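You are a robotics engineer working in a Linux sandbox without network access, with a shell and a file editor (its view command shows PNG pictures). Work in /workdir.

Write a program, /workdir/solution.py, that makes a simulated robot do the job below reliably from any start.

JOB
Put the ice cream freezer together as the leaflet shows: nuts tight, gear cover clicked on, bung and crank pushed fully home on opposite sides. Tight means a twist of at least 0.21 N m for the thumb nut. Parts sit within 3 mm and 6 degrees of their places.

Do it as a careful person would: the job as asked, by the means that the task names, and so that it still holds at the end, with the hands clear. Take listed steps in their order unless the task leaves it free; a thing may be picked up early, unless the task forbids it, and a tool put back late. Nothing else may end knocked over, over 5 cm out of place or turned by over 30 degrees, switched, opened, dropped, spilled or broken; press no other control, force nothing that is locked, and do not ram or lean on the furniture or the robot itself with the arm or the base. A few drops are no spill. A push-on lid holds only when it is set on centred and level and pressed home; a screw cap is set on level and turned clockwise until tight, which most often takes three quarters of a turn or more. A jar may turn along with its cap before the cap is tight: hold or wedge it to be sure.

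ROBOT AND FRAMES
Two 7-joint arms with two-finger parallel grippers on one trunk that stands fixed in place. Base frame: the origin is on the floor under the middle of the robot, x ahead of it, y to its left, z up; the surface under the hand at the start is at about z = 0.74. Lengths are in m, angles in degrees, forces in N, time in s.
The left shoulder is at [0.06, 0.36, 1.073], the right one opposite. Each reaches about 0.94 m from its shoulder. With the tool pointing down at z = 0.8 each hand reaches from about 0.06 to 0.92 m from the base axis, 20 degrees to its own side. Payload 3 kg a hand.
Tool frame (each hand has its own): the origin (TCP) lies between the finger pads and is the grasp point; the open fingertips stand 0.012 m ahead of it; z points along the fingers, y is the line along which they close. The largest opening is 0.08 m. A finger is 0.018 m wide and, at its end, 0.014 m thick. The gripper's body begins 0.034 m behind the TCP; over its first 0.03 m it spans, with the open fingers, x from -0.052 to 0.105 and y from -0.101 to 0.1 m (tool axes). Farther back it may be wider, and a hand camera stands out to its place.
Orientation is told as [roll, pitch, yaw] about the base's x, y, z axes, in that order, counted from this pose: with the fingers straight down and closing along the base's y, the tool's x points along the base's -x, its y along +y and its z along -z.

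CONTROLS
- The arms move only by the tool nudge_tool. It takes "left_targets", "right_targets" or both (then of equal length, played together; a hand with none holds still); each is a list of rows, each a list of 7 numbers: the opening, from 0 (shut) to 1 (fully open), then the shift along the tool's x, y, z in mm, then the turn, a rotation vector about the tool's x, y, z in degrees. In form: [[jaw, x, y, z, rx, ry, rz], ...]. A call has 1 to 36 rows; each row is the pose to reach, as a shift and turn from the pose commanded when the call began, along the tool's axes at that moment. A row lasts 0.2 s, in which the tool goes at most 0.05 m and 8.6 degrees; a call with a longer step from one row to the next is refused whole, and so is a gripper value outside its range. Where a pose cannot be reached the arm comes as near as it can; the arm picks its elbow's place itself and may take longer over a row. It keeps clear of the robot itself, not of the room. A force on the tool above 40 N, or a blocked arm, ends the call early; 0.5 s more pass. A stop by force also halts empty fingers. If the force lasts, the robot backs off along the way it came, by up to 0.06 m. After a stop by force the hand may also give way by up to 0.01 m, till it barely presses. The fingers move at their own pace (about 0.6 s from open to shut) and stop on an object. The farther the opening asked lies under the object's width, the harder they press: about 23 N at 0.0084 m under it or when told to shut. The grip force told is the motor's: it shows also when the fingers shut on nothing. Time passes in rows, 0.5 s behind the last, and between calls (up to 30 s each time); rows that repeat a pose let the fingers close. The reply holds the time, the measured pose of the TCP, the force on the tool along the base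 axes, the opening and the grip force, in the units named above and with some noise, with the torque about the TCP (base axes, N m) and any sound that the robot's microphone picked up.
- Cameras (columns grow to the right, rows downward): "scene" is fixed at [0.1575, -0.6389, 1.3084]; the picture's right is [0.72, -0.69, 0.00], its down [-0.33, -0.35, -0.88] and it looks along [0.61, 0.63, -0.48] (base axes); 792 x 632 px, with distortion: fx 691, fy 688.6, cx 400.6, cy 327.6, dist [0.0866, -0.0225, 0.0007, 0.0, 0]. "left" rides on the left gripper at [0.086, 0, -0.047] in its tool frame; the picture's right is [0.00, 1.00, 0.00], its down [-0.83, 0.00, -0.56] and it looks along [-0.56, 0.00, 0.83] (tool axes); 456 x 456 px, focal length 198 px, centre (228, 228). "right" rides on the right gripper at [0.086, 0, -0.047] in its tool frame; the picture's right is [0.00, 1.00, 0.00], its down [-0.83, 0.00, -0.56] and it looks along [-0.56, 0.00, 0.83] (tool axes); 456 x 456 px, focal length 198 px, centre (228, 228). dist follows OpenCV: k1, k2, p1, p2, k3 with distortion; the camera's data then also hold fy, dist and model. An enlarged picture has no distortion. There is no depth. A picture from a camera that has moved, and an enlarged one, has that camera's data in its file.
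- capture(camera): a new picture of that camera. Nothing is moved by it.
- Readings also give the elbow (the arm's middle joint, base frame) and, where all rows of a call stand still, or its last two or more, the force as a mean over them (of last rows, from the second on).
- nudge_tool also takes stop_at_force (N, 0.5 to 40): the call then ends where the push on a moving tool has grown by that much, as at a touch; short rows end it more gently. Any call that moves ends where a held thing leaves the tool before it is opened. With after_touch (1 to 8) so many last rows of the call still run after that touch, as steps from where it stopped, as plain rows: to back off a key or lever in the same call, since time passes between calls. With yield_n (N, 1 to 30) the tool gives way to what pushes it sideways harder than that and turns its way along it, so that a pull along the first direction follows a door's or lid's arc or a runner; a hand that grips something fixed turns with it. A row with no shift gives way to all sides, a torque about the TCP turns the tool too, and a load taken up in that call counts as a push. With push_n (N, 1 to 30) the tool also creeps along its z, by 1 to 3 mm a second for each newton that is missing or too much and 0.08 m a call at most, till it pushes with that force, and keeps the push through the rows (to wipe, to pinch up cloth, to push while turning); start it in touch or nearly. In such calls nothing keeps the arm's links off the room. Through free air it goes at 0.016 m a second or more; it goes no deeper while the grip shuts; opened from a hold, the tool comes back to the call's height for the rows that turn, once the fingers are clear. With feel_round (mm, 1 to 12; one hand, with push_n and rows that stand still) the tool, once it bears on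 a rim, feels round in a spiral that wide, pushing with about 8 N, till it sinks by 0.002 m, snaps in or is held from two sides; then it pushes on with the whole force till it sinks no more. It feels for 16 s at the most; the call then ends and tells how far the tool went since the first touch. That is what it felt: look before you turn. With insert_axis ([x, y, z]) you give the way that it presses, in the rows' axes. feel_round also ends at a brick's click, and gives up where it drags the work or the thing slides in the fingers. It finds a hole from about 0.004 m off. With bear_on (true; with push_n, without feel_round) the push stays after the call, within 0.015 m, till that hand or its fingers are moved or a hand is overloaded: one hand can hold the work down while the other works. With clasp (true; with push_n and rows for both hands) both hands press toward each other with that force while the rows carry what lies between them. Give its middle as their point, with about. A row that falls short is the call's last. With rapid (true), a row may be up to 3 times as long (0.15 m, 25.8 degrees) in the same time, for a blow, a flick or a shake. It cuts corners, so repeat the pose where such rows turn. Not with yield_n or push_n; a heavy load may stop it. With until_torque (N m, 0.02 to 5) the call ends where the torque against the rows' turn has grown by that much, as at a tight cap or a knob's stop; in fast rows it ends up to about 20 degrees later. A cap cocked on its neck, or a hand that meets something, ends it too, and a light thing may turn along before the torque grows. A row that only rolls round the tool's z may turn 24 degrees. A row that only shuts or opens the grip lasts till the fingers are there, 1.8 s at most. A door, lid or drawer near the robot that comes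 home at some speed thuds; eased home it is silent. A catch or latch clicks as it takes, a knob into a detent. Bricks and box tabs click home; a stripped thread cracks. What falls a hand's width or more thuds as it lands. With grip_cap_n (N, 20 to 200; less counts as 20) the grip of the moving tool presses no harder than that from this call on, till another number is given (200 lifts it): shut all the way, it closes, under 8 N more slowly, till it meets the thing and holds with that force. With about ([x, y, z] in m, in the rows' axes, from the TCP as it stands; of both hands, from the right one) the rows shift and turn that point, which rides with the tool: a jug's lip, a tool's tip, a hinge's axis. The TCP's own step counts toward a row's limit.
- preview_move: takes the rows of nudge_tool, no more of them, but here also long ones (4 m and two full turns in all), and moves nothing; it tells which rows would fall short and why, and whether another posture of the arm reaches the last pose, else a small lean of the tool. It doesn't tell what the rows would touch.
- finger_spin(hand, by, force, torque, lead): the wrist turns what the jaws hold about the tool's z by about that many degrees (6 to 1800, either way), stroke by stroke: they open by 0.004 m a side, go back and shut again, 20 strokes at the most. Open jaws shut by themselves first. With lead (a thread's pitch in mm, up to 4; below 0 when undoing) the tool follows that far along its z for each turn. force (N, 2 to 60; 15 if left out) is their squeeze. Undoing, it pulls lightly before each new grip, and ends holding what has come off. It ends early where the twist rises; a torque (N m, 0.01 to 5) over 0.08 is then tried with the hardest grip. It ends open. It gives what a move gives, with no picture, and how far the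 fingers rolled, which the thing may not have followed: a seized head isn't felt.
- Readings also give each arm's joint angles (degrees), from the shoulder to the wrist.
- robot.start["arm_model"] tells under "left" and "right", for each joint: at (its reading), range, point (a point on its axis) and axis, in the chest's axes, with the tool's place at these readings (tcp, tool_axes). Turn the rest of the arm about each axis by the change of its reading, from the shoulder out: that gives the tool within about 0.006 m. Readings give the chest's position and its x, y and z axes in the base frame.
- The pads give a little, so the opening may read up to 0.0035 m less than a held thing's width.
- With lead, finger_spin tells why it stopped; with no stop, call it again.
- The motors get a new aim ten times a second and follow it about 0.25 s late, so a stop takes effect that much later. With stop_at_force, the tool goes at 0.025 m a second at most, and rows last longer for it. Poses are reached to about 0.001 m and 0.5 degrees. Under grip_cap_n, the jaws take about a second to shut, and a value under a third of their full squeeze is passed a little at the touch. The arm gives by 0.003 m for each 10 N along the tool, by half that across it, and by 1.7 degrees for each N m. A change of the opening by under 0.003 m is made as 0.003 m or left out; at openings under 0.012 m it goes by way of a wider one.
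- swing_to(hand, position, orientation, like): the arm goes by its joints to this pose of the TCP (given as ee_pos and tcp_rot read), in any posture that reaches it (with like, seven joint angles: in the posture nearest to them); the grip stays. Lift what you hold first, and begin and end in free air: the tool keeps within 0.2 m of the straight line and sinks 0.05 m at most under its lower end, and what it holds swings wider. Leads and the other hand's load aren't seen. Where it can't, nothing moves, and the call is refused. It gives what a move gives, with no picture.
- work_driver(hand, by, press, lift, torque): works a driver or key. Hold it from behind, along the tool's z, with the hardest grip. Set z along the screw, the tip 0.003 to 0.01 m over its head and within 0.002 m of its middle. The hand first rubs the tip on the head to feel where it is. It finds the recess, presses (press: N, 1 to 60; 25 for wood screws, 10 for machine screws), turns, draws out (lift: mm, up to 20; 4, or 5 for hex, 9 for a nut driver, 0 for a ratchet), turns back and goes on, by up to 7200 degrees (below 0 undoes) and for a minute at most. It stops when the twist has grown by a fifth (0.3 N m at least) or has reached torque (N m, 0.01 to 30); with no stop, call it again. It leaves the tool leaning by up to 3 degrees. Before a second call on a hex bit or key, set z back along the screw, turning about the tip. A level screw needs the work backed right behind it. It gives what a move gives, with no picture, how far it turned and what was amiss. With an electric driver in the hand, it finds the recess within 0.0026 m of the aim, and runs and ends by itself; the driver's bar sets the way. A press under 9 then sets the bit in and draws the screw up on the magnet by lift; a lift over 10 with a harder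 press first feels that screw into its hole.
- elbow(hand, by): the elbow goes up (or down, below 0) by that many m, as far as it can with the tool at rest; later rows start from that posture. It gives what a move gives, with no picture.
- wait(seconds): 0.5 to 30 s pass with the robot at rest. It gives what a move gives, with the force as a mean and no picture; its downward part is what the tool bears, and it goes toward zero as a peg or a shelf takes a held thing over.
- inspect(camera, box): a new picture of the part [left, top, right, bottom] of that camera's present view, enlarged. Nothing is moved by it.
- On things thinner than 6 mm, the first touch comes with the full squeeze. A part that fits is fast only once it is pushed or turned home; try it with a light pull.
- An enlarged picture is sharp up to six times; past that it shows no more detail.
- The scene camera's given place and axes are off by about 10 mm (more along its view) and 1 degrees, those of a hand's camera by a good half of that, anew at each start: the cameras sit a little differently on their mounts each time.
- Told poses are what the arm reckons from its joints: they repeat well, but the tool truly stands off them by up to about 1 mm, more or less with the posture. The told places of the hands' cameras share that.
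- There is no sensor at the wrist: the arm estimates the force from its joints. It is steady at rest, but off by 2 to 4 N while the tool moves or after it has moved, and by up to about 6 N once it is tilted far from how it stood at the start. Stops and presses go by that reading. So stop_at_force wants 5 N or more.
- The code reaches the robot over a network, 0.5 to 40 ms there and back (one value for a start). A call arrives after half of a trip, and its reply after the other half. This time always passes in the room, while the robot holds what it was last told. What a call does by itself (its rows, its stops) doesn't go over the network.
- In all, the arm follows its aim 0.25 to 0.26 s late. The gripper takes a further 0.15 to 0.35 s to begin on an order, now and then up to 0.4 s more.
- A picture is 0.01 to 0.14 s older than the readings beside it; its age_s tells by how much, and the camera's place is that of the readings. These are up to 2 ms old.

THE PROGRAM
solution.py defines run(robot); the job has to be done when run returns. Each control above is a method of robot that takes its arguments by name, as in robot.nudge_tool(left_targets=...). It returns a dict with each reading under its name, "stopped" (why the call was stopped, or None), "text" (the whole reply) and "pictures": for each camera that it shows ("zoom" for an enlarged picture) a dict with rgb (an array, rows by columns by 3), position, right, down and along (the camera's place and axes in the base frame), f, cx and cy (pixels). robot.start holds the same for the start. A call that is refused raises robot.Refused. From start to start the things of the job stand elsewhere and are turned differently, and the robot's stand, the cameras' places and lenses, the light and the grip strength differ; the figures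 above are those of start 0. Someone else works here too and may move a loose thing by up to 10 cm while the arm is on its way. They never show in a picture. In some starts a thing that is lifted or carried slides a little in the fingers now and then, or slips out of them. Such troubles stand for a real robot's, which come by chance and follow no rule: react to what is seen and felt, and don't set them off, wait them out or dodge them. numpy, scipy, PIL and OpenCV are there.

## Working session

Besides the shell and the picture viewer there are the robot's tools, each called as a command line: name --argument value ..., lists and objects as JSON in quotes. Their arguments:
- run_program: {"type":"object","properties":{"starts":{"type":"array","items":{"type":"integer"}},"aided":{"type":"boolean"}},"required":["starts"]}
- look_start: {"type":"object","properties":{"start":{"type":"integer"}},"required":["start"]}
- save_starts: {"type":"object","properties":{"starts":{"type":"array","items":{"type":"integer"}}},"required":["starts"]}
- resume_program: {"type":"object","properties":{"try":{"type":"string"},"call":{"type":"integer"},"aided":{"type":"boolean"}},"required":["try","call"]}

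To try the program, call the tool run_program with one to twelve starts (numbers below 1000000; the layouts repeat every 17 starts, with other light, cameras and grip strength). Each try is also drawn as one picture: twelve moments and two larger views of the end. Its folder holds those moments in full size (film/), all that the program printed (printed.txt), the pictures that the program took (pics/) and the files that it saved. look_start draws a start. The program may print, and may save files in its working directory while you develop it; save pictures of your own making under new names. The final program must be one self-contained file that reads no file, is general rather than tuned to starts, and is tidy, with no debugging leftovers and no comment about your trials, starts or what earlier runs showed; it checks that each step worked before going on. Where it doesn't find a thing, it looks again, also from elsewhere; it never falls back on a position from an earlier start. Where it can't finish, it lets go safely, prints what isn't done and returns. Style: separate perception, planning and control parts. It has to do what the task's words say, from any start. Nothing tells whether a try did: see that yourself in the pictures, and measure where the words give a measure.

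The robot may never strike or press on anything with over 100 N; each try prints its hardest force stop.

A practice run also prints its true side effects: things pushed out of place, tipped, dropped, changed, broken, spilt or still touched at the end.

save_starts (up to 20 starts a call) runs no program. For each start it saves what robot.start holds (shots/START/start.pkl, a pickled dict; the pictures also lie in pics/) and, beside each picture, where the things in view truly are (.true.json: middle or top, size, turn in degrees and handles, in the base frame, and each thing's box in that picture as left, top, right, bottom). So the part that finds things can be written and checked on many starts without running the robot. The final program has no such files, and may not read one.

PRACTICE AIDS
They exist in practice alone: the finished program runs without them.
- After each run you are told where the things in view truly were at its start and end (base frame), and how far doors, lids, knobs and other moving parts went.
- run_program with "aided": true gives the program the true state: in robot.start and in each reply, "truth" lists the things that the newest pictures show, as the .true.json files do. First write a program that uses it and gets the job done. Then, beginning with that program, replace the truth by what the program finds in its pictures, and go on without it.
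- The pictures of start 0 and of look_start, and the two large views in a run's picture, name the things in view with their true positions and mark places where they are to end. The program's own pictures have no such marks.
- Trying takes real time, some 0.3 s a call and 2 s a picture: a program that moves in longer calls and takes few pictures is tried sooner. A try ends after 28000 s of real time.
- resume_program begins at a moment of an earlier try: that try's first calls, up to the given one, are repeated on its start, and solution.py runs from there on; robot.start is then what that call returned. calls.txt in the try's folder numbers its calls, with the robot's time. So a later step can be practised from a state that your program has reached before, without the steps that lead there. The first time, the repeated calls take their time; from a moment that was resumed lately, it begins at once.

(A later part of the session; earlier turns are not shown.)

```bash
cd /workdir/dev; cat p3_perception.py
```

```text
# ----------------------------------------------------------------------------
# Perception: finds the parts in the hand cameras' pictures by colour and edges
# ----------------------------------------------------------------------------

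SIDES = ("left", "right")
TABLE = 0.74
TABLE_AREA = (0.52, 1.10, -0.53, 0.73)
CAMERA = pose((0.086, 0, -0.047), np.c_[Y, unit((-0.827, 0, -0.562)), unit((-0.562, 0, 0.827))])
CAMERA_SIZE, CAMERA_FOCAL = 456, 198.0
MOUNT_SPREAD = np.array([5 * MM] * 3 + [0.01] * 3)
ARM_SPREAD = 0.4 * MM
CHANCE = 0.3
COLOURS = ("wood", "brass", "green", "red", "steel", "dark")


def spread(xy=0.0, z=0.0, tilt=0.0, yaw=0.0):
    """How far a pose may be off, given in mm and degrees."""
    return np.r_[np.broadcast_to(xy, 2) * MM, z * MM, np.radians(np.broadcast_to(tilt, 2)), np.radians(yaw)] + 1e-6


def lattice(one_way, other_way, reach):
    """Shifts along two directions, 2 mm apart."""
    ticks = np.arange(-reach, reach + MM, 2 * MM)
    return np.array([a * one_way + b * other_way for a in ticks for b in ticks])


def ramp(value, low, high):
    return np.clip((value - low) / (high - low), 0, 1)


@dataclass(eq=False)
class Thing:
    """A part and what is known of its place. It rests on its carrier: the table, a hand or a part.

    It looks the same after a turn by its period (0: any turn). Its mark is a patch of plain colour
    to search for. The edges of a landmark help to place its carrier.
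    """

    name: str
    shape: Shape
    period: float = 0
    mark: tuple = (0, 0, 0)
    mark_radius: float = 0
    mark_colour: str = ""
    rest: np.ndarray = field(default_factory=pose)
    landmark: bool = False
    carrier: object = None
    local: np.ndarray = None

    @property
    def known(self):
        return self.local is not None and getattr(self.carrier, "known", True)

    @property
    def pose(self):
        return self.local if self.carrier is None else self.carrier.pose @ self.local

    @property
    def position(self):
        return self.pose[:3, 3]

    @property
    def spot(self):
        """Where its mark is."""
        return apply(self.pose, np.array(self.mark) * MM)

    @property
    def outline(self):
        return apply(self.pose, np.vstack(self.shape.hulls()))

    @property
    def yaw(self):
        return heading(self.pose @ inverse(self.rest))

    @property
    def holder(self):
        """The side of the hand that holds it, if any."""
        return getattr(self.carrier, "side", None)

    @property
    def kind(self):
        return self.name.split()[-1]

    def put(self, where, carrier=None):
        self.carrier = carrier
        self.local = where if carrier is None else inverse(carrier.pose) @ where

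    def lying(self, x, y, yaw):
        """Its pose on the table, with its mark at x, y."""
        mark = apply(self.rest, np.array(self.mark) * MM)
        return flat(x, y, TABLE, yaw) @ shift(-mark[0], -mark[1]) @ self.rest


def make_things():
    things = [
        Thing("tub", tub_shape(), 360, (0, 0, 120), 70, "wood"),
        Thing("frame", frame_shape(), 360, (0, 0, 12), 34, "green"),
        Thing("cover", cover_shape(), 0, (0, 0, 22), 30, "green"),
        Thing("crank", crank_shape(), 360, (60, 0, -72), 12, "red", shift(z=12 * MM) @ turn(X, 90)),
        Thing("block", block_shape(), 90, (0, 0, 21), 42, "wood"),
        Thing("dasher", dasher_shape(), 180, (0, 0, 17), 42, "wood", shift(z=4 * MM)),
        Thing("can", can_shape(), 0, (0, 0, 140), 40, "dark"),
        Thing("lid", lid_shape(), 0, (0, 0, 12), 46, "steel"),
        Thing("gear", gear_shape(), 90, (0, 0, 8), 26, "brass"),
        Thing("bung", bung_shape(), 360, (-4, 0, 16), 11, "wood"),
        Thing("first nut", nut_shape(), 0, (0, 0, 13), 12, "brass"),
        Thing("second nut", nut_shape(), 0, (0, 0, 13), 12, "brass"),
    ]
    for name, side in (("first stud", 1), ("second stud", -1)):
        things.append(Thing(name, stud_shape(), landmark=True, carrier=things[0], local=shift(y=side * STUD_SPAN * MM)))
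    return {thing.name: thing for thing in things}


@dataclass(eq=False)
class Stance:
    """Where the hands stood for some pictures, and how far the camera's arm was truly off."""

    side: str
    tools: dict
    gaps: dict
    offset: np.ndarray = field(default_factory=lambda: np.zeros(3))


class View:
    """One picture, with its colour and edge maps."""

    def __init__(self, picture, stance):
        self.stance, self.side = stance, stance.side
        self.rgb = np.asarray(picture["rgb"])
        axes = Rotation.from_matrix(np.c_[picture["right"], picture["down"], picture["along"]]).as_matrix()
        self.told = pose(picture["position"], axes)
        self.focal, self.centre = picture["f"], np.array([picture["cx"], picture["cy"]]) - 0.5
        self.size = np.array(self.rgb.shape[1::-1])
        self.image = cv2.GaussianBlur(16 * np.sqrt(self.rgb.astype(np.float32) + 4), (0, 0), 0.8)
        self.noise = float(np.median(np.linalg.norm(self.image[::3, 2::3] - self.image[::3, :-2:3], axis=2))) / 2
        self.table_colour = None
        self._colours, self._edges, self._reduced = None, None, {}

    def reduced(self, factor):
        """The same picture with fewer pixels."""
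        if factor <= 1:
            return self
        if factor not in self._reduced:
            size = self.size // factor
            rgb = cv2.resize(self.rgb[:size[1] * factor, :size[0] * factor], size, interpolation=cv2.INTER_AREA)
            cx, cy = (self.centre + 0.5) / factor
            right, down, along, position = self.told[:3].T
            view = View(dict(rgb=rgb, right=right, down=down, along=along, position=position,
                             f=self.focal / factor, cx=cx, cy=cy), self.stance)
            view.table_colour, view.noise = self.table_colour, self.noise
            self._reduced[factor] = view
        return self._reduced[factor]

    def logs(self):
        """Red against green, blue against green, and brightness."""
        v = np.log(cv2.GaussianBlur(self.rgb.astype(np.float32), (0, 0), 0.7) + 6)
        return np.dstack([v[..., 0] - v[..., 1], v[..., 2] - v[..., 1], v.max(2)])

    def colour(self, name):
        if self._colours is None:
            logs = self.logs()
            a, b = logs[..., 0] - self.table_colour[0], logs[..., 1] - self.table_colour[1]
            bare = (abs(a) < 0.04) & (abs(b) < 0.04)
            light = logs[..., 2] - (np.median(logs[..., 2][bare]) if bare.mean() > 0.05 else self.table_colour[2])
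            red = ramp(a + b, 0.3, 0.55)
            grey = ramp(a - b, 0.04, 0.1) * (1 - ramp(a - b, 0.3, 0.45)) * ramp(a, -0.04, 0.0)
            maps = {
                "wood": ramp(a, 0.08, 0.16) * ramp(-b, 0.1, 0.2) * (1 - ramp(-a - b, 0.25, 0.45)) * (1 - red),
                "brass": ramp(a, -0.02, 0.06) * ramp(-b, 0.15, 0.3) * ramp(-a - b, 0.08, 0.22),
                "green": ramp(-a, 0.02, 0.12) * ramp(-b, 0.05, 0.13),
                "red": red,
                "steel": grey * ramp(light, -0.45, -0.15),
                "dark": grey * ramp(-light, 0.1, 0.45),
            }
            maps["brass"] = np.maximum(maps["brass"], 0.5 * ramp(self.rgb[..., :2].min(2), 235, 250))
            self._colours = {key: (255 * value).astype(np.uint8) for key, value in maps.items()}
        return self._colours[name]

    def edge_maps(self):
        """How strong an edge runs near each pixel, for eight directions of its normal."""
        if self._edges is None:
            gx, gy = (cv2.Sobel(self.image, cv2.CV_32F, i, 1 - i, scale=1 / 8) for i in (1, 0))
            xx, xy, yy = (gx * gx).sum(2), (gx * gy).sum(2), (gy * gy).sum(2)
            angles = np.arange(8) * np.pi / 8
            along = [np.sqrt(np.maximum(c * c * xx + 2 * c * s * xy + s * s * yy, 0))
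                     for c, s in zip(np.cos(angles), np.sin(angles))]
            maps = [np.sqrt(ramp(along[k] - along[k - 4], 1.5 * self.noise, 1.5 * self.noise + 14)) for k in range(8)]
            self._edges = np.array([cv2.GaussianBlur(255 * m, (0, 0), 1.2) for m in maps]).astype(np.uint8)
        return self._edges

    def pixels(self, local):
        return local[..., :2] / np.maximum(local[..., 2:], 1e-3) * self.focal + self.centre

    def inside(self, uv, margin=3):
        return ((uv >= margin) & (uv < self.size - 1 - margin)).all(-1)

    def lookup(self, uv):
        at = np.clip(np.rint(uv), 0, self.size - 1).astype(int)
        return at[..., 1], at[..., 0]


@dataclass
class Edges:
    """The edges of one part as measured in one picture."""

    thing: Thing
    view: View
    points: np.ndarray
    pixels: np.ndarray
    normals: np.ndarray
    found: np.ndarray
    scale: float


class Scene:
    """What is known of all parts and of the cameras' true places on the hands."""

    def __init__(self):
        self.things = make_things()
        self.mounts = {side: np.zeros(6) for side in SIDES}
        self.table_colours = {}

    def __getitem__(self, name):
        return self.things[name]

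    def known(self, but=()):
        return [thing for thing in self.things.values() if thing.known and thing not in but]

    def pieces(self, thing):
        """The part and what it carries, each with its pose in the part's frame."""
        carried = {other: other.local for other in self.things.values() if other.carrier is thing}
        return {thing: np.eye(4), **carried}

    def view(self, picture, stance):
        view = View(picture, stance)
        if view.side not in self.table_colours:
            grid = np.mgrid[0.55:0.9:0.005, -0.5:0.7:0.005].reshape(2, -1).T
            uv = self.project(view, np.c_[grid, np.full(len(grid), TABLE)])
            samples = view.logs()[view.lookup(uv[view.inside(uv) & (uv[:, 1] < 0.6 * view.size[1])])]
            self.table_colours[view.side] = np.median(samples, axis=0)
        view.table_colour = self.table_colours[view.side]
        return view

    def camera(self, view):
        return moved(view.told @ twist(self.mounts[view.side]), view.stance.offset)

    def project(self, view, points):
        return view.pixels(apply(inverse(self.camera(view)), points))

    def tool(self, view, side):
        tool = view.stance.tools[side]
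        return moved(tool, view.stance.offset) if side == view.side else tool

    def pose_in(self, view, thing):
        return self.tool(view, thing.holder) @ thing.local if thing.holder else thing.pose

    def solids(self, view, but=()):
        found = [(thing.shape, self.pose_in(view, thing)) for thing in self.known(but)]
        for side in SIDES:
            found.append((hand_shape(round(view.stance.gaps[side], 3), side != view.side), self.tool(view, side)))
        return found

    def visible(self, view, thing, where, points):
        """Which of the part's points show in the picture when it stands there."""
        eye, world = self.camera(view)[:3, 3], apply(where, points)
        seen = view.inside(self.project(view, world))
        pieces = self.pieces(thing)
        for shape, at in [(piece.shape, where @ local) for piece, local in pieces.items()] + self.solids(view, pieces):
            if seen.any():
                back = inverse(at)
                seen[seen] = ~shape.hides(apply(back, world[seen]), apply(back, eye))
        return seen

    def edge_points(self, view, thing, where):
        eye, found = self.camera(view)[:3, 3], []
        for piece, local in self.pieces(thing).items():
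            if piece is thing or piece.landmark:
                points, tangents = piece.shape.edges(apply(inverse(where @ local), eye))
                found.append((apply(local, points), tangents @ local[:3, :3].T))
        points, tangents = map(np.vstack, zip(*found))
        seen = self.visible(view, thing, where, points)
        return points[seen], tangents[seen]

    def face_points(self, view, thing, where):
        points, normals, colours = thing.shape.skin()
        toward = unit(apply(inverse(where), self.camera(view)[:3, 3]) - points)
        facing = np.random.RandomState(0).permutation(np.flatnonzero((toward * normals).sum(1) > 0.3))
        chosen = np.concatenate([facing[colours[facing] == name][:150] for name in COLOURS])
        chosen = chosen[self.visible(view, thing, where, points[chosen])]
        return points[chosen], colours[chosen]

    def normals(self, view, where, points, tangents):
        uv = self.project(view, apply(where, points))
        along = unit(self.project(view, apply(where, points + 0.1 * MM * tangents)) - uv)
        return uv, np.c_[-along[:, 1], along[:, 0]]

    def scale(self, view, point):
        """Pixels to the metre at that point."""
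        return view.focal / max(apply(inverse(self.camera(view)), point)[2], 0.02)

    # Searching

    def seeds(self, thing, views, count, step=4 * MM):
        """The places on the table that best show the colour of the part's mark."""
        x0, x1, y0, y1 = TABLE_AREA
        grid = np.moveaxis(np.mgrid[x0:x1:step, y0:y1:step], 0, -1)
        height = TABLE + apply(thing.rest, np.array(thing.mark) * MM)[2]
        points = np.dstack([grid, np.full(grid.shape[:2], height)])
        total, weight = np.zeros(grid.shape[:2]), np.zeros(grid.shape[:2])
        for view in views:
            covered = np.zeros(view.rgb.shape[:2], np.uint8)
            for shape, at in self.solids(view, but=[thing]):
                for corners in shape.hulls():
                    local = apply(inverse(self.camera(view)) @ at, corners)
                    if (local[:, 2] > 0.01).sum() > 2:
                        hull = cv2.convexHull(view.pixels(local[local[:, 2] > 0.01]).astype(np.int32))
                        cv2.fillConvexPoly(covered, hull, 1)
            uv = self.project(view, points)
            at = view.lookup(uv)
            usable = view.inside(uv) & (covered[at] == 0)
            total += usable * view.colour(thing.mark_colour)[at] / 255
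            weight += usable
        evidence = total / (weight + 0.3)
        radius = thing.mark_radius * MM / step
        evidence = cv2.GaussianBlur(evidence, (0, 0), 0.6 * radius) - 0.5 * cv2.GaussianBlur(evidence, (0, 0), 1.6 * radius)
        found = []
        while len(found) < count and evidence.max() > 0.05:
            at = np.unravel_index(evidence.argmax(), evidence.shape)
            found.append(grid[at])
            evidence[np.linalg.norm(grid - grid[at], axis=2) < max(thing.mark_radius, 18) * MM] = 0
        return found

    def match(self, thing, views, where, offsets):
        """How well edges and colours fit the part there, for each of the shifts."""
        total, weight = np.zeros(len(offsets)), 0.0
        for view in views:
            view = view.reduced(round(self.scale(view, apply(where, thing.shape.ball()[0])) / 900))
            points, tangents = self.edge_points(view, thing, where)
            if len(points) < 12:
                continue
            normals = self.normals(view, where, points, tangents)[1]
            bins = np.rint(np.arctan2(normals[:, 1], normals[:, 0]) * 8 / np.pi).astype(int) % 8
< truncated lines 345-373 >
...ls whether it was found."""
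        thing.put(None)
        best, best_score = None, 0.0
        for place in self.seeds(thing, views, 4):
            where = self.search_near(thing, self.best_views(views, np.r_[place, TABLE], 3), place)[0]
            thing.put(where)
            self.fit({thing: self.on_table(thing)}, views, (3, 2, 1))
            if thing.name == "tub":
                self.count_staves(views)
                self.fit({thing: self.on_table(thing)}, views, (3, 2, 1))
            edges, colour = self.agreement(thing, views)
            if edges > 0.4 and colour > 0.4 and edges + 0.5 * colour > best_score:
                best, best_score = thing.pose, edges + 0.5 * colour
            thing.put(None)
            if best_score > 1.1:
                break
        thing.put(best)
        return thing.known

    def count_staves(self, views):
        """Turns the tub by whole staves till its lugs and its spout fit best."""
        tub = self["tub"]
        turns = [tub.pose @ turn(Z, 22.5 * k) for k in range(16)]
        tub.put(max(turns, key=lambda where: self.match(tub, views, where, np.zeros((1, 3)))[0]))

    def find_dasher(self, views):
        """Looks for the dasher upright in its block."""
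        dasher, block = self["dasher"], self["block"]
        dasher.put(None)
        if block.known:
            views = self.best_views(views, block.position + 0.1 * Z, 3)
            dasher.put(self.search_near(dasher, views, block.position[:2])[0], block)
            self.fit({dasher: spread(xy=1, yaw=10)}, views, (3, 2, 1))
            if self.agreement(dasher, views)[0] < 0.35:
                dasher.put(None)
        return dasher.known

    def confirm(self, thing, views, reach=8 * MM, angle=12):
        """Measures a part on the table anew; tells whether it still lies about where it was."""
        before, carrier = thing.pose, thing.carrier
        yaws = thing.yaw + (np.arange(-angle, angle + 1, 4) if thing.period else np.zeros(1))
        place, yaw, _ = self.best_near(thing, views, thing.spot[:2], reach, yaws)
        thing.put(thing.lying(*place, yaw), carrier)
        self.fit({thing: self.on_table(thing)}, views, (4, 2.5, 1.5, 0.8), arm_spread=1e-6)
        if not self.shows(thing, views):
            thing.put(before, carrier)
            return False
        return True

    def track(self, thing, views, freedom, turns=(), offsets=np.zeros((1, 3))):
        """Measures a part near its pose; tells whether it shows there.

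        Where it fits poorly, the best of these other poses and shifts take over if they fit clearly better.
        """
        def refit(where):
            thing.put(where, thing.carrier)
            self.fit({thing: freedom}, views, (3, 2, 1, 0.6), arm_spread=1e-6)
            hits, count = self.edge_hits(thing, views)
            return hits - CHANCE * count, hits > 0.85 * count > 0, thing.pose

        before = thing.pose
        support, sure, best = refit(before)
        if turns and not sure:
            support = 1.12 * max(support, 0) + 3
            scores = np.array([self.match(thing, views, where, offsets) for where in turns])
            for i in np.argsort(-scores.max(1))[:3]:
                other, sure, where = refit(moved(turns[i], offsets[scores[i].argmax()]))
                if other > support:
                    support, best = other, where
        thing.put(best, thing.carrier)
        if not self.shows(thing, views):
            thing.put(before, thing.carrier)
            return False
        return True

    def track_tub(self, views):
        tub = self["tub"]
        tub.put(tub.lying(*tub.position[:2], tub.yaw))
        turns = [tub.pose @ turn(Z, angle) for angle in range(-9, 10, 3)]
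        return self.track(tub, views, spread(xy=3, z=1, tilt=0.3, yaw=2), turns, lattice(X, Y, 24 * MM))

    def track_load(self, thing, views):
        """Measures how a part sits between the fingers, where it may have slid or swung."""
        tool = thing.carrier.pose
        turns = [tool @ turn(Y, angle) @ thing.local for angle in range(-30, 31, 6)]
        freedom = spread(xy=(1.5, 0.5), z=1.0, tilt=(1.0, 3.0), yaw=2.0)
        return self.track(thing, views, freedom, turns, lattice(tool[:3, 0], tool[:3, 2], 12 * MM))

    def track_fitted(self, thing, views, way=None):
        """Measures a part on the tub: across its seat and, if its way in is given, along that."""
        freedom = spread(xy=1.5, z=0.3, yaw=4 if thing.period else 0)
        turns = [thing.pose @ turn(Z, angle) for angle in (range(-42, 45, 6) if 0 < thing.period < 360 else [0])]
        if way is None:
            return self.track(thing, views, freedom, turns)
        freedom[:3] += 2 * MM * abs(way)
        across = lattice(*np.linalg.svd([way])[2][1:], 2 * MM)
        return self.track(thing, views, freedom, turns, np.vstack([across + depth * MM * way for depth in np.arange(-30, 3, 1.5)]))

    def shows(self, thing, views):
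        edges, colour = self.agreement(thing, views)
        return edges > 0.65 or (edges > 0.5 and colour > 0.3)

    def best_views(self, views, point, count):
        showing = [view for view in views if view.inside(self.project(view, point), 12)]
        return sorted(showing, key=lambda view: -self.scale(view, point))[:count]

    @staticmethod
    def on_table(thing):
        return spread(xy=10, yaw=15 if thing.period else 0)

    # Fitting

    def measure(self, view, thing, reach):
        """Finds the part's edges in the picture, at most this many mm from where they are expected."""
        where = self.pose_in(view, thing)
        points, tangents = self.edge_points(view, thing, where)
        if len(points) < 6:
            return None
        uv, normals = self.normals(view, where, points, tangents)
        scale = self.scale(view, apply(where, points.mean(0)))
        span = int(max(2, reach * MM * scale)) + 1
        steps = np.arange(-span - 1, span + 2)
        profile = 0
        for aside in range(-2, 3):
            at = uv[:, None] + steps[None, :, None] * normals[:, None] + aside * normals[:, None, ::-1] * (1, -1)
            profile = profile + cv2.remap(view.image, at.astype(np.float32), None, cv2.INTER_LINEAR,
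                                          borderMode=cv2.BORDER_REPLICATE) / 5
        slope, steps = np.linalg.norm(profile[:, 2:] - profile[:, :-2], axis=2) / 2, steps[2:-2]
        before, here, after = slope[:, :-2], slope[:, 1:-1], slope[:, 2:]
        peak = (here > before) & (here >= after) & (here > 0.7 + 1.5 * view.noise)
        merit = peak * np.sqrt(here) * np.exp(-0.5 * (steps / (0.6 * span)) ** 2)
        at = np.arange(len(points)), merit.argmax(1)
        fine = np.clip(0.5 * (before[at] - after[at]) / (before[at] - 2 * here[at] + after[at] - 1e-6), -0.5, 0.5)
        return Edges(thing, view, points, uv + (steps[at[1]] + fine)[:, None] * normals, normals, merit[at] > 0, scale)

    def misses(self, edges):
        """How far the model's edges lie from the measured ones, in m."""
        world = apply(self.pose_in(edges.view, edges.thing), edges.points)
        return ((self.project(edges.view, world) - edges.pixels) * edges.normals).sum(1) / edges.scale

    def fit(self, spreads, views, reaches, calibrate=False, arm_spread=ARM_SPREAD):
        """Moves the parts, within their spreads, onto their edges in the pictures.

        A held part moves in its hand's frame. With calibrate, the cameras' mounts are fitted too.
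        """
        things, stances = list(spreads), list(dict.fromkeys(view.stance for view in views))
        columns = {thing: 12 + 6 * i + np.arange(6) for i, thing in enumerate(things)}
        columns.update({stance: 12 + 6 * len(things) + 3 * i + np.arange(3) for i, stance in enumerate(stances)})
        columns.update({side: 6 * i + np.arange(6) for i, side in enumerate(SIDES)})
        mount_spread = MOUNT_SPREAD if calibrate else [1e-7] * 6
        prior = np.diag(np.concatenate([mount_spread, mount_spread, *spreads.values(), [arm_spread] * 3 * len(stances)]) ** -2.0)
        gone = np.concatenate([np.zeros(12 + 6 * len(things))] + [stance.offset for stance in stances])
        for reach in reaches:
            measured = [edges for view in views for thing in things if (edges := self.measure(view, thing, reach))]
            for loosening in (3.0, 1.5, 1.0):
                weight, pull = prior.copy(), -prior @ gone
                for edges in measured:
                    used, jacobian = self.jacobian(edges, columns)
                    miss = self.misses(edges)
                    grain = max(0.15 * MM, 0.4 / edges.scale)
                    trust = edges.found / (1 + (miss / loosening / max(1.5 * grain, reach * MM / 3)) ** 2) ** 2
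                    trust /= grain ** 2 * (2 + len(miss) / 30)
                    weight[np.ix_(used, used)] += jacobian.T @ (jacobian * trust[:, None])
                    pull[used] -= jacobian.T @ (trust * miss)
                step = np.linalg.solve(weight, pull)
                gone += step
                for side in SIDES:
                    self.mounts[side] = self.mounts[side] + calibrate * step[columns[side]]
                for stance in stances:
                    stance.offset = stance.offset + step[columns[stance]]
                for thing in things:
                    if thing.holder:
                        thing.local = twist(step[columns[thing]]) @ thing.local
                    else:
                        at = pose(thing.position)
                        thing.put(at @ twist(step[columns[thing]]) @ inverse(at) @ thing.pose, thing.carrier)

    def jacobian(self, edges, columns):
        view, thing = edges.view, edges.thing
        camera, where = self.camera(view), self.pose_in(view, thing)
        world = apply(where, edges.points)
        local = apply(inverse(camera), world)
        across = np.c_[edges.normals, -(edges.normals * local[:, :2]).sum(1) / local[:, 2]]
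        across *= view.focal / local[:, 2:] / edges.scale
        way = across @ camera[:3, :3].T
        pivot = self.tool(view, thing.holder) if thing.holder else pose(where[:3, 3])
        jacobian = np.c_[way @ pivot[:3, :3], np.cross(world - pivot[:3, 3], way) @ pivot[:3, :3],
                         -across, -np.cross(local, across), -way * (thing.holder != view.side)]
        return np.r_[columns[thing], columns[view.side], columns[view.stance]], jacobian

    def edge_hits(self, thing, views):
        """How many points of the part's edges the pictures bear out, and how many show; far ones count less."""
        hits = count = 0.0
        for view in views:
            if edges := self.measure(view, thing, 1.0):
                near = abs(self.misses(edges)) < max(0.6 * MM, 0.9 / edges.scale)
                weight = min(edges.scale / 2000, 1)
                hits, count = hits + weight * (edges.found & near).sum(), count + weight * len(near)
        return hits, count

    def face_hits(self, thing, views):
        """The same for the colours of its faces."""
        hits = count = 0.0
        for view in views:
            where = self.pose_in(view, thing)
            faces, colours = self.face_points(view, thing, where)
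            rows, columns = view.lookup(self.project(view, apply(where, faces)))
            weight = min(self.scale(view, apply(where, thing.shape.ball()[0])) / 2000, 1)
            hits += weight * sum(view.colour(name)[row, column] / 255 for name, row, column in zip(colours, rows, columns))
            count += weight * len(faces)
        return hits, count

    def agreement(self, thing, views):
        """The shares of the part's edges and of its faces that the pictures bear out."""
        return tuple(hits / (count + 2.5) for hits, count in (self.edge_hits(thing, views), self.face_hits(thing, views)))

    def align(self, things, views):
        """Shifts each stance till its pictures fit the parts best."""
        offsets = lattice(X, Y, 10 * MM)
        for stance in dict.fromkeys(view.stance for view in views):
            own = [view for view in views if view.stance is stance]
            scores = sum(self.match(thing, own, thing.pose, offsets) for thing in things)
            stance.offset = stance.offset - offsets[scores.argmax()]

    def calibrate(self, things, views):
        """Learns where the cameras truly sit from parts seen in several stances; tells whether all pictures agree."""
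        spreads = {thing: self.on_table(thing) for thing in things}
        for _ in range(3):
            self.align(things, views)
            self.fit(spreads, views, (3, 2, 1), arm_spread=5 * MM)
            self.fit(spreads, views, (2, 2, 2, 1, 1, 0.7), calibrate=True)
            counts = [np.sum([self.edge_hits(thing, [view]) for thing in things], axis=0) for view in views]
            if all(hits >= 0.58 * count for hits, count in counts):
                return True
        return False

    def find_tub(self, views):
        """Finds the tub and a first guess of the cameras' mounts; tells whether it was found."""
        tub = self["tub"]
        tub.put(None)
        for place in self.seeds(tub, views, 1):
            showing = self.best_views(views, np.r_[place, TABLE + 0.12], 12)
            stances = {view.stance: [other for other in showing if other.stance is view.stance] for view in showing}
            poses = [self.search_near(tub, group[:1], place)[0] for group in stances.values()]
            yaws = np.array([heading(where) for where in poses])
            agreeing = abs(wrap(yaws[:, None] - yaws)) < 10
            yaw = yaws[agreeing.sum(1).argmax()]
            places = np.array([self.best_near(tub, group[:1], place, 30 * MM, [yaw])[0] for group in stances.values()])
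            tub.put(flat(*np.median(places, axis=0), TABLE, yaw))
            for stance, seen_at in zip(stances, places):
                stance.offset = np.r_[tub.position[:2] - seen_at, 0]
            spreads = {tub: self.on_table(tub)}
            self.fit(spreads, showing, (6, 4, 3, 2), arm_spread=10 * MM)
            self.count_staves(showing)
            self.fit(spreads, showing, (3, 2, 1), calibrate=True)
            if min(self.agreement(tub, showing)) < 0.4:
                tub.put(None)
        return tub.known


def box_round(points, margin=8 * MM):
    """The square of a hand camera's view that holds these points (in its frame); None if none shows."""
    points = points[points[:, 2] > 0.03]
    uv = points[:, :2] / points[:, 2:] * CAMERA_FOCAL + CAMERA_SIZE / 2
    if not ((uv > 0) & (uv < CAMERA_SIZE)).all(1).any():
        return None
    low, high = np.clip(uv.min(0), 0, CAMERA_SIZE), np.clip(uv.max(0), 0, CAMERA_SIZE)
    half = int(np.clip((high - low).max() / 2 + CAMERA_FOCAL * margin / points[:, 2].mean(), CAMERA_SIZE / 12, CAMERA_SIZE / 2))
    middle = np.clip(np.rint((low + high) / 2), half, CAMERA_SIZE - half)
    return [*(middle - half), *(middle + half)]
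```

```bash
cd /workdir/dev; sed -n 340,378p p3_perception.py; cat p4_planning.py
```

```text
            points, tangents = self.edge_points(view, thing, where)
            if len(points) < 12:
                continue
            normals = self.normals(view, where, points, tangents)[1]
            bins = np.rint(np.arctan2(normals[:, 1], normals[:, 0]) * 8 / np.pi).astype(int) % 8
            rows, columns = view.lookup(self.project(view, apply(where, points) + offsets[:, None]))
            score = view.edge_maps()[bins, rows, columns].mean(1) / 255
            faces, colours = self.face_points(view, thing, where)
            rows, columns = view.lookup(self.project(view, apply(where, faces) + offsets[:, None]))
            for name in set(colours):
                chosen = colours == name
                score += 0.5 * view.colour(name)[rows[:, chosen], columns[:, chosen]].sum(1) / 255 / len(faces)
            share = len(points) * min(self.scale(view, where[:3, 3]), 1500)
            total, weight = total + share * score, weight + share
        return total / (weight + 1e-9)

    def best_near(self, thing, views, place, reach, yaws):
        """The best pose on the table with the mark within reach of that place, and its score."""
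        ticks = np.linspace(-reach, reach, 2 * int(np.clip(reach / (2 * MM), 2, 7)) + 1)
        offsets = np.array([(x, y, 0) for x in ticks for y in ticks])
        scores = np.array([self.match(thing, views, thing.lying(*place, yaw), offsets) for yaw in yaws])
        i, k = np.unravel_index(scores.argmax(), scores.shape)
        return place + offsets[k, :2], yaws[i], scores[i, k]

    def search_near(self, thing, views, place):
        step = 15 if thing.name == "bung" else 10
        yaws = np.arange(0, thing.period, step) if thing.period else [0]
        place, yaw, _ = self.best_near(thing, views, place, max(0.5 * thing.mark_radius, 10) * MM, yaws)
        yaws = yaw + np.linspace(-0.6, 0.6, 7) * step if thing.period else [0]
        place, yaw, score = self.best_near(thing, views, place, 6 * MM, yaws)
        return thing.lying(*place, yaw), score

    def find(self, thing, views):
        """Searches the whole table for the part; tells whether it was found."""
        thing.put(None)
        best, best_score = None, 0.0
        for place in self.seeds(thing, views, 4):
            where = self.search_near(thing, self.best_views(views, np.r_[place, TABLE], 3), place)[0]
            thing.put(where)


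# ----------------------------------------------------------------------------
# Planning: what an arm can reach, how far it stays from things, and its ways
# ----------------------------------------------------------------------------

SHOULDERS = {"left": np.array([0.06, 0.36, 1.073]), "right": np.array([0.06, -0.36, 1.073])}
UPPER_ARM, FOREARM, WRIST_OFFSET, HAND_LENGTH = 0.3266, 0.3928, 0.088, 0.207
ROLL_MIDDLE, ROLL_RANGE = -45.0, 164.0
DOWN = pose(axes=np.diag([-1.0, 1.0, -1.0]))
FULL_GAP = 0.08
TUB_FOOT = 0.065
HOVER, ABOVE_ALL = 0.07, 1.0


def tool_pose(position, yaw=0.0, pitch=0.0, roll=0.0):
    return pose(position) @ turn(Z, yaw) @ turn(Y, pitch) @ turn(X, roll) @ DOWN


def aimed_at(point, distance, yaw, pitch=0.0):
    """The tool pose from which the hand's camera looks at the point."""
    axes = tool_pose((0, 0, 0), yaw, pitch)
    return moved(axes, point - apply(axes @ CAMERA, distance * Z))


@dataclass
class Posture:
    """The arm behind a tool pose, with its elbow up. Each link is two ends and a radius."""

    links: list
    slack: float
    swivel: float
    bend: float
    roll: float

    @classmethod
    def of(cls, side, tool):
        shoulder, axis = SHOULDERS[side], tool[:3, 2]
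        flange = tool[:3, 3] - HAND_LENGTH * axis
        forearm = unit(unit(flange - shoulder) - 0.3 * Z)
        for _ in range(4):
            across = unit(forearm - (forearm @ axis) * axis)
            wrist = flange - WRIST_OFFSET * across
            span, way = np.linalg.norm(wrist - shoulder), unit(wrist - shoulder)
            ahead = min((UPPER_ARM ** 2 - FOREARM ** 2 + span ** 2) / (2 * span), UPPER_ARM)
            up = unit(Z - way[2] * way)
            elbow = shoulder + ahead * way + np.sqrt(max(UPPER_ARM ** 2 - ahead ** 2, 0)) * up
            link = unit(wrist - elbow)
            forearm = unit(link - 0.215 * unit(up - (up @ link) * link))
        sideways = np.cross(way, up)
        swivel = np.degrees(np.arctan2(axis @ sideways, axis @ np.cross(forearm, sideways)))
        bend = np.degrees(np.arccos(np.clip(forearm @ axis, -1, 1)))
        mirror = -1 if side == "left" else 1
        roll = mirror * np.degrees(np.arctan2(across @ tool[:3, 1], -across @ tool[:3, 0]))
        inward = mirror * np.cross(across, axis)
        links = [(flange, wrist, 0.06), (wrist, wrist - FOREARM * forearm, 0.065),
                 (wrist + 0.08 * inward, wrist - 0.3 * forearm + 0.06 * inward, 0.07)]
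        return cls(links, UPPER_ARM + FOREARM - span, swivel, bend, wrap(roll - ROLL_MIDDLE))

    def possible(self, margin=1.0):
        return (self.slack > 2 * MM + 6 * MM * margin and abs(self.roll) < ROLL_RANGE - 10 * margin
                and self.bend > 6 + 10 * margin and abs(self.swivel) < 130 - 15 * margin)

    @property
    def strain(self):
        return ramp(-self.slack, -0.04, 0) ** 2 + ramp(abs(self.roll), 110, ROLL_RANGE) ** 2 + ramp(-self.bend, -35, -10) ** 2


def distance_to_link(points, a, b):
    share = np.clip((points - a) @ (b - a) / ((b - a) @ (b - a)), 0, 1)
    return np.linalg.norm(points - a - share[:, None] * (b - a), axis=1)


class Surroundings:
    """Everything that one hand has to keep clear of, as points, and the tool poses that led to trouble."""

    FAR = 0.04

    def __init__(self, solids, shunned=()):
        self.clouds, self.shunned = [], shunned
        for shape, where in solids:
            centre, radius = shape.ball()
            self.clouds.append((apply(where, shape.skin(6 * MM)[0]), apply(where, centre), radius))

    def near(self, centre, radius):
        clouds = [points for points, middle, size in self.clouds if np.linalg.norm(middle - centre) < size + radius + self.FAR]
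        points = np.vstack(clouds + [np.empty((0, 3))])
        return points[np.linalg.norm(points - centre, axis=1) < radius + self.FAR]

    def room_for(self, shape, where):
        centre, radius = shape.ball()
        points = self.near(apply(where, centre), radius)
        return float(np.min(shape.distance(apply(inverse(where), points)), initial=self.FAR))

    def room_for_arm(self, side, tool, gap):
        hand, arm = hand_shape(round(gap, 3)), Posture.of(side, tool)
        body = apply(tool, np.vstack(hand.hulls()[6:]))
        room = min(self.room_for(hand, tool), body[:, 2].min() - TABLE)
        for a, b, radius in arm.links:
            points = self.near((a + b) / 2, np.linalg.norm(b - a) / 2 + radius)
            room = min(room, np.min(distance_to_link(points, a, b), initial=min(a[2], b[2]) - TABLE) - radius)
        return room


def spin_between(start, goal):
    """How much of the turn from one pose to the other goes about the vertical."""
    _, _, z, w = Rotation.from_matrix(goal[:3, :3] @ start[:3, :3].T).as_quat()
    return wrap(2 * np.degrees(np.arctan2(z, w)))


def upright(tool):
    return tool_pose(tool[:3, 3], spin_between(DOWN, tool))


def sweep(start, goal, step, angle, laps=0):
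    """Poses from start to goal: along a line, turning about the vertical and leaning over evenly."""
    spin = spin_between(start, goal) + 360 * laps
    tip = rotation_of(turn(Z, -spin) @ pose(axes=goal[:3, :3] @ start[:3, :3].T))
    way = goal[:3, 3] - start[:3, 3]
    count = max(1, int(np.ceil(max(np.linalg.norm(way) / step, np.hypot(spin, np.linalg.norm(tip)) / angle))))
    return [pose(start[:3, 3] + share * way) @ turn(Z, share * spin) @ turn(tip, share) @ pose(axes=start[:3, :3])
            for share in np.arange(1, count + 1) / count]


def way_between(side, start, goal, step=0.015, angle=4.0):
    """The sweep that turns the way round that the wrist allows."""
    def winding(laps):
        rolls = [Posture.of(side, tool).roll for tool in [start] + sweep(start, goal, 0.1, 30, laps)]
        return abs(np.unwrap(rolls, period=360)).max() + abs(laps)

    return sweep(start, goal, step, angle, min((0, 1, -1), key=winding))


def lifted(side, tool, height):
    """The tool raised to at least that height, and drawn in as far as the arm needs."""
    tool = moved(tool, max(height - tool[2, 3], 0) * Z)
    inward = unit((SHOULDERS[side] - tool[:3, 3]) * (1, 1, 0))
    return moved(tool, inward * max(15 * MM - Posture.of(side, tool).slack, 0) * 1.2)


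def route_corners(side, start, goal):
    """Ways worth trying, the simplest first: straight, lifted, and lifted with the hand upright."""
    yield [start, goal]
    for height in np.arange(min(start[2, 3], goal[2, 3]) + 0.04, 1.27, 0.04):
        first, last = lifted(side, start, height), lifted(side, goal, height)
        yield [start, first, last, goal]
        if max(lean(start @ DOWN), lean(goal @ DOWN)) > 12:
            yield [start, first, lifted(side, upright(first), height), lifted(side, upright(last), height), last, goal]


def split_at_descent(start, poses):
    """The poses before the tool begins to sink among the parts, and those from there on."""
    heights = np.array([tool[2, 3] for tool in [start] + poses])
    sinking = np.flatnonzero((heights[1:] < ABOVE_ALL) & (np.diff(heights) < -2 * MM))
    count = sinking[0] if len(sinking) else len(poses)
    return poses[:count], poses[count:]


class Router:
    """Finds a clear way for a hand and its load."""

    def __init__(self, side, start, goal, gap, load, surroundings):
        self.side, self.start, self.goal = side, start, goal
        self.gap, self.load, self.surroundings = gap, load, surroundings
        self.ends = [(tool[:3, 3], self.room(tool)) for tool in (start, goal)]
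        self.least_bend = min([22.0] + [Posture.of(side, tool).bend - 4 for tool in (start, goal)])

    def room(self, tool):
        free = self.surroundings.room_for_arm(self.side, tool, self.gap)
        return min(free, self.surroundings.room_for(self.load.shape, tool @ self.load.local)) if self.load else free

    def legs(self, corners):
        return [way_between(self.side, a, b) for a, b in zip(corners, corners[1:]) if not np.allclose(a, b, atol=1e-4)]

    def margin(self, tool):
        """The share of the wanted room that is left at this pose."""
        arm = Posture.of(self.side, tool)
        if not arm.possible(0) or arm.bend < self.least_bend:
            return 0.0
        wanted = min([15 * MM] + [free - 0.3 * abs(free) + 0.05 * np.linalg.norm(tool[:3, 3] - end) for end, free in self.ends])
        return min(1 + (self.room(tool) - wanted) / (abs(wanted) + MM), 1.0)

    def best(self, ways):
        """The first of the ways with all the wanted room, else the one with the most."""
        best, best_margin = None, 0.3
        for corners in ways:
            least = 1.0
            for tool in itertools.chain(*self.legs(corners)):
                if (least := min(least, self.margin(tool))) <= best_margin:
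                    break
            else:
                best, best_margin = corners, least
                if least == 1.0:
                    break
        return best

    def step_aside(self, tool):
        """A pose near the tool from which the way up is clear."""
        asides = [moved(tool, reach * turn(Z, angle)[:3, 0] + 0.02 * Z) for reach in (0.03, 0.07) for angle in range(0, 360, 45)]
        way = self.best([tool, aside, lifted(self.side, aside, ABOVE_ALL)] for aside in [tool] + asides)
        return way[1] if way else tool

    def ways(self):
        yield from route_corners(self.side, self.start, self.goal)
        for corners in route_corners(self.side, self.step_aside(self.start), self.step_aside(self.goal)):
            yield [self.start, *corners, self.goal]

    def plan(self):
        """The poses along the way; None if there is no way."""
        corners = self.best(self.ways())
        return corners and [tool for leg in self.legs(corners) for tool in leg[:-1:2] + leg[-1:]]


@dataclass
class Grasp:
    """A tool pose in a part's frame, the part's width there and the opening to come with.

    A makeshift grasp only serves to move the part on the table.
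    """

    tool: np.ndarray
    width: float
    opening: float
    cost: float = 0.0
    makeshift: bool = False


def grasps_for(thing):
    def made(point, yaws, pitches, width, opening, cost=0.0, makeshift=False):
        return [Grasp(inverse(thing.rest) @ tool_pose(np.array(point) * MM, yaw, pitch), width * MM, opening * MM,
                      cost + abs(pitch - pitches[0]) / 20, makeshift) for yaw in yaws for pitch in pitches]

    def round_about(grasps, angles):
        return [replace(grasp, tool=turn(Z, angle) @ grasp.tool) for angle in angles for grasp in grasps]

    anyway, square_on, both_ways = range(0, 360, 15), range(0, 360, 90), (0, 180)
    if thing.kind == "tub":
        return (round_about(made((0, 84, 150), both_ways, (0,), 12, 44), np.arange(16) * 22.5)
                + round_about(made((104, 0, 179), both_ways, (0,), 28, 48, 1), (0, 90, -90)))
    if thing.kind == "can":
        return round_about(made((0, 45.2, 134), both_ways, (0, -12, -24, -34), 4, 20), anyway)
    if thing.kind == "dasher":
        return made((0, 0, 187), square_on, (0, -10, -18, -25, -32, -40), 6.9, 30)
    if thing.kind == "lid":
        return made((0, 0, 31), anyway, (0, -15, 15, -25), 30, 50)
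    if thing.kind == "frame":
        return (made((69, 0, 23), (90, 270), (0, -10, 10), 74, 80)
                + [grasp for x in (47, 60, 76) for grasp in made((x, 0, 20), both_ways, (0, -15, 15), 22, 40, x / 8)])
    if thing.kind == "nut":
        return made((0, 0, 13.5), anyway, (0,), 27, 48) + made((0, 0, 16), anyway, (20, -20, 32), 27, 48, 2, True)
    if thing.kind == "gear":
        return made((0, 0, 23), square_on, (0, -15, 15, -25, 25), 19.2, 36)
    if thing.kind == "cover":
        return made((0, 0, 42), anyway, (0, -12, -24, -32), 24, 46)
    if thing.kind == "bung":
        return made((-13, 0, 16.5), (180,), (40, 34), 20, 40) + made((-9, 0, 15), both_ways, (0, 20, -20, 35), 20, 40, 2, True)
    return made((8, 0, 15), (180,), (0, -10, -20), 24, 42) + made((9, 0, 17), (0,), (10, 20, 0, 30), 24, 42, 1)


def tool_cost(side, tools, gap, surroundings):
    """How awkward these tool poses are; infinite if one is out of reach or lacks room."""
    arms = [Posture.of(side, tool) for tool in tools]
    if not all(arm.possible() for arm in arms):
        return np.inf
    room = min(surroundings.room_for_arm(side, tool, gap) for tool in tools)
    if room < 3 * MM:
        return np.inf
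    farthest = max(apply(tool, np.vstack(hand_shape(FULL_GAP).hulls()))[:, 0].max() for tool in tools)
    troubles = sum(distance < 0.09 and angle < 25 for distance, angle in (apart(tools[0], tool) for tool in surroundings.shunned))
    return 2 * max(arm.strain for arm in arms) + 2 * ramp(-room, -0.02, 0) ** 2 + 50 * max(farthest - 0.93, 0) + 2 * troubles


@dataclass
class Choice:
    """A hand and a grasp that bring a part to a goal, and the tool poses on its last stretch."""

    side: str
    grasp: Grasp
    goal: np.ndarray
    cost: float
    tools: list

    def blocked_by(self, shape, where):
        surroundings = Surroundings([(shape, where)])
        return min(surroundings.room_for_arm(self.side, tool, self.grasp.opening) for tool in self.tools) < 0.012


class GraspPlanner:
    """Chooses among a part's grasps in given surroundings."""

    def __init__(self, grasps, surroundings, sides=SIDES):
        self.grasps, self.surroundings, self.sides, self.costs = grasps, surroundings, sides, {}

    def cost(self, side, tool, gap, approach):
        key = side, *np.round(np.r_[tool[:3].ravel(), gap, approach], 3)
        if key not in self.costs:
            self.costs[key] = tool_cost(side, stretch(tool, approach), gap, self.surroundings)
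        return self.costs[key]

    def choose(self, start, goals, approach=0.04 * Z):
        """The best way to bring the part from the start (None: anywhere) to one of the goals; None if there is none."""
        best, least = None, np.inf
        for side, grasp in itertools.product(self.sides, self.grasps if goals else []):
            tool = (goals[0] if start is None else start) @ grasp.tool
            base = grasp.cost + 3 * abs(tool[1, 3] - SHOULDERS[side][1])
            if base < least and start is not None:
                base += self.cost(side, tool, grasp.opening, HOVER * Z)
            for goal in goals if base < least else []:
                end = goal @ grasp.tool
                total = base + apart(tool, end)[1] / 300
                if total < least and (total := total + self.cost(side, end, grasp.width + 0.012, approach)) < least:
                    best, least = Choice(side, grasp, goal, total, stretch(end, approach)), total
        return best

    def access(self, where):
        """The best way to take the part where it is."""
        return self.choose(where, [where], HOVER * Z)


def stretch(tool, approach):
    return [moved(tool, share * approach) for share in (0, 1, 0.5)]


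def free_places(thing, taken):
    """Places for the part on the table, within easy reach and away from the taken points; the nearest first."""
    grid = np.mgrid[0.55:0.8:0.02, -0.46:0.64:0.02].reshape(2, -1).T
    size = np.linalg.norm((thing.outline - thing.spot)[:, :2], axis=1).max()
    room = cKDTree(taken[:, :2]).query(grid)[0] - size
    usable = (room > 0.015) & (grid[:, 0] - size > TABLE_AREA[0] + 0.02)
    merit = np.linalg.norm(grid - thing.spot[:2], axis=1) - 3 * np.minimum(room, 0.05)
    return [grid[i] for i in np.argsort(merit) if usable[i]]


def drag_twist(start, goal, hold):
    """The twist on a grip that drags the tub from start to goal, as a lever of its friction."""
    spin, way = np.radians(spin_between(start, goal)), goal[:3, 3] - start[:3, 3]
    levers = [np.cross(where[:3, :3] @ hold[:3, 3], way)[2] for where in [start] + sweep(start, goal, 0.04, 20)]
    return np.abs(TUB_FOOT ** 2 * spin - np.array(levers)).max() / np.hypot(np.linalg.norm(way), TUB_FOOT * spin)
```

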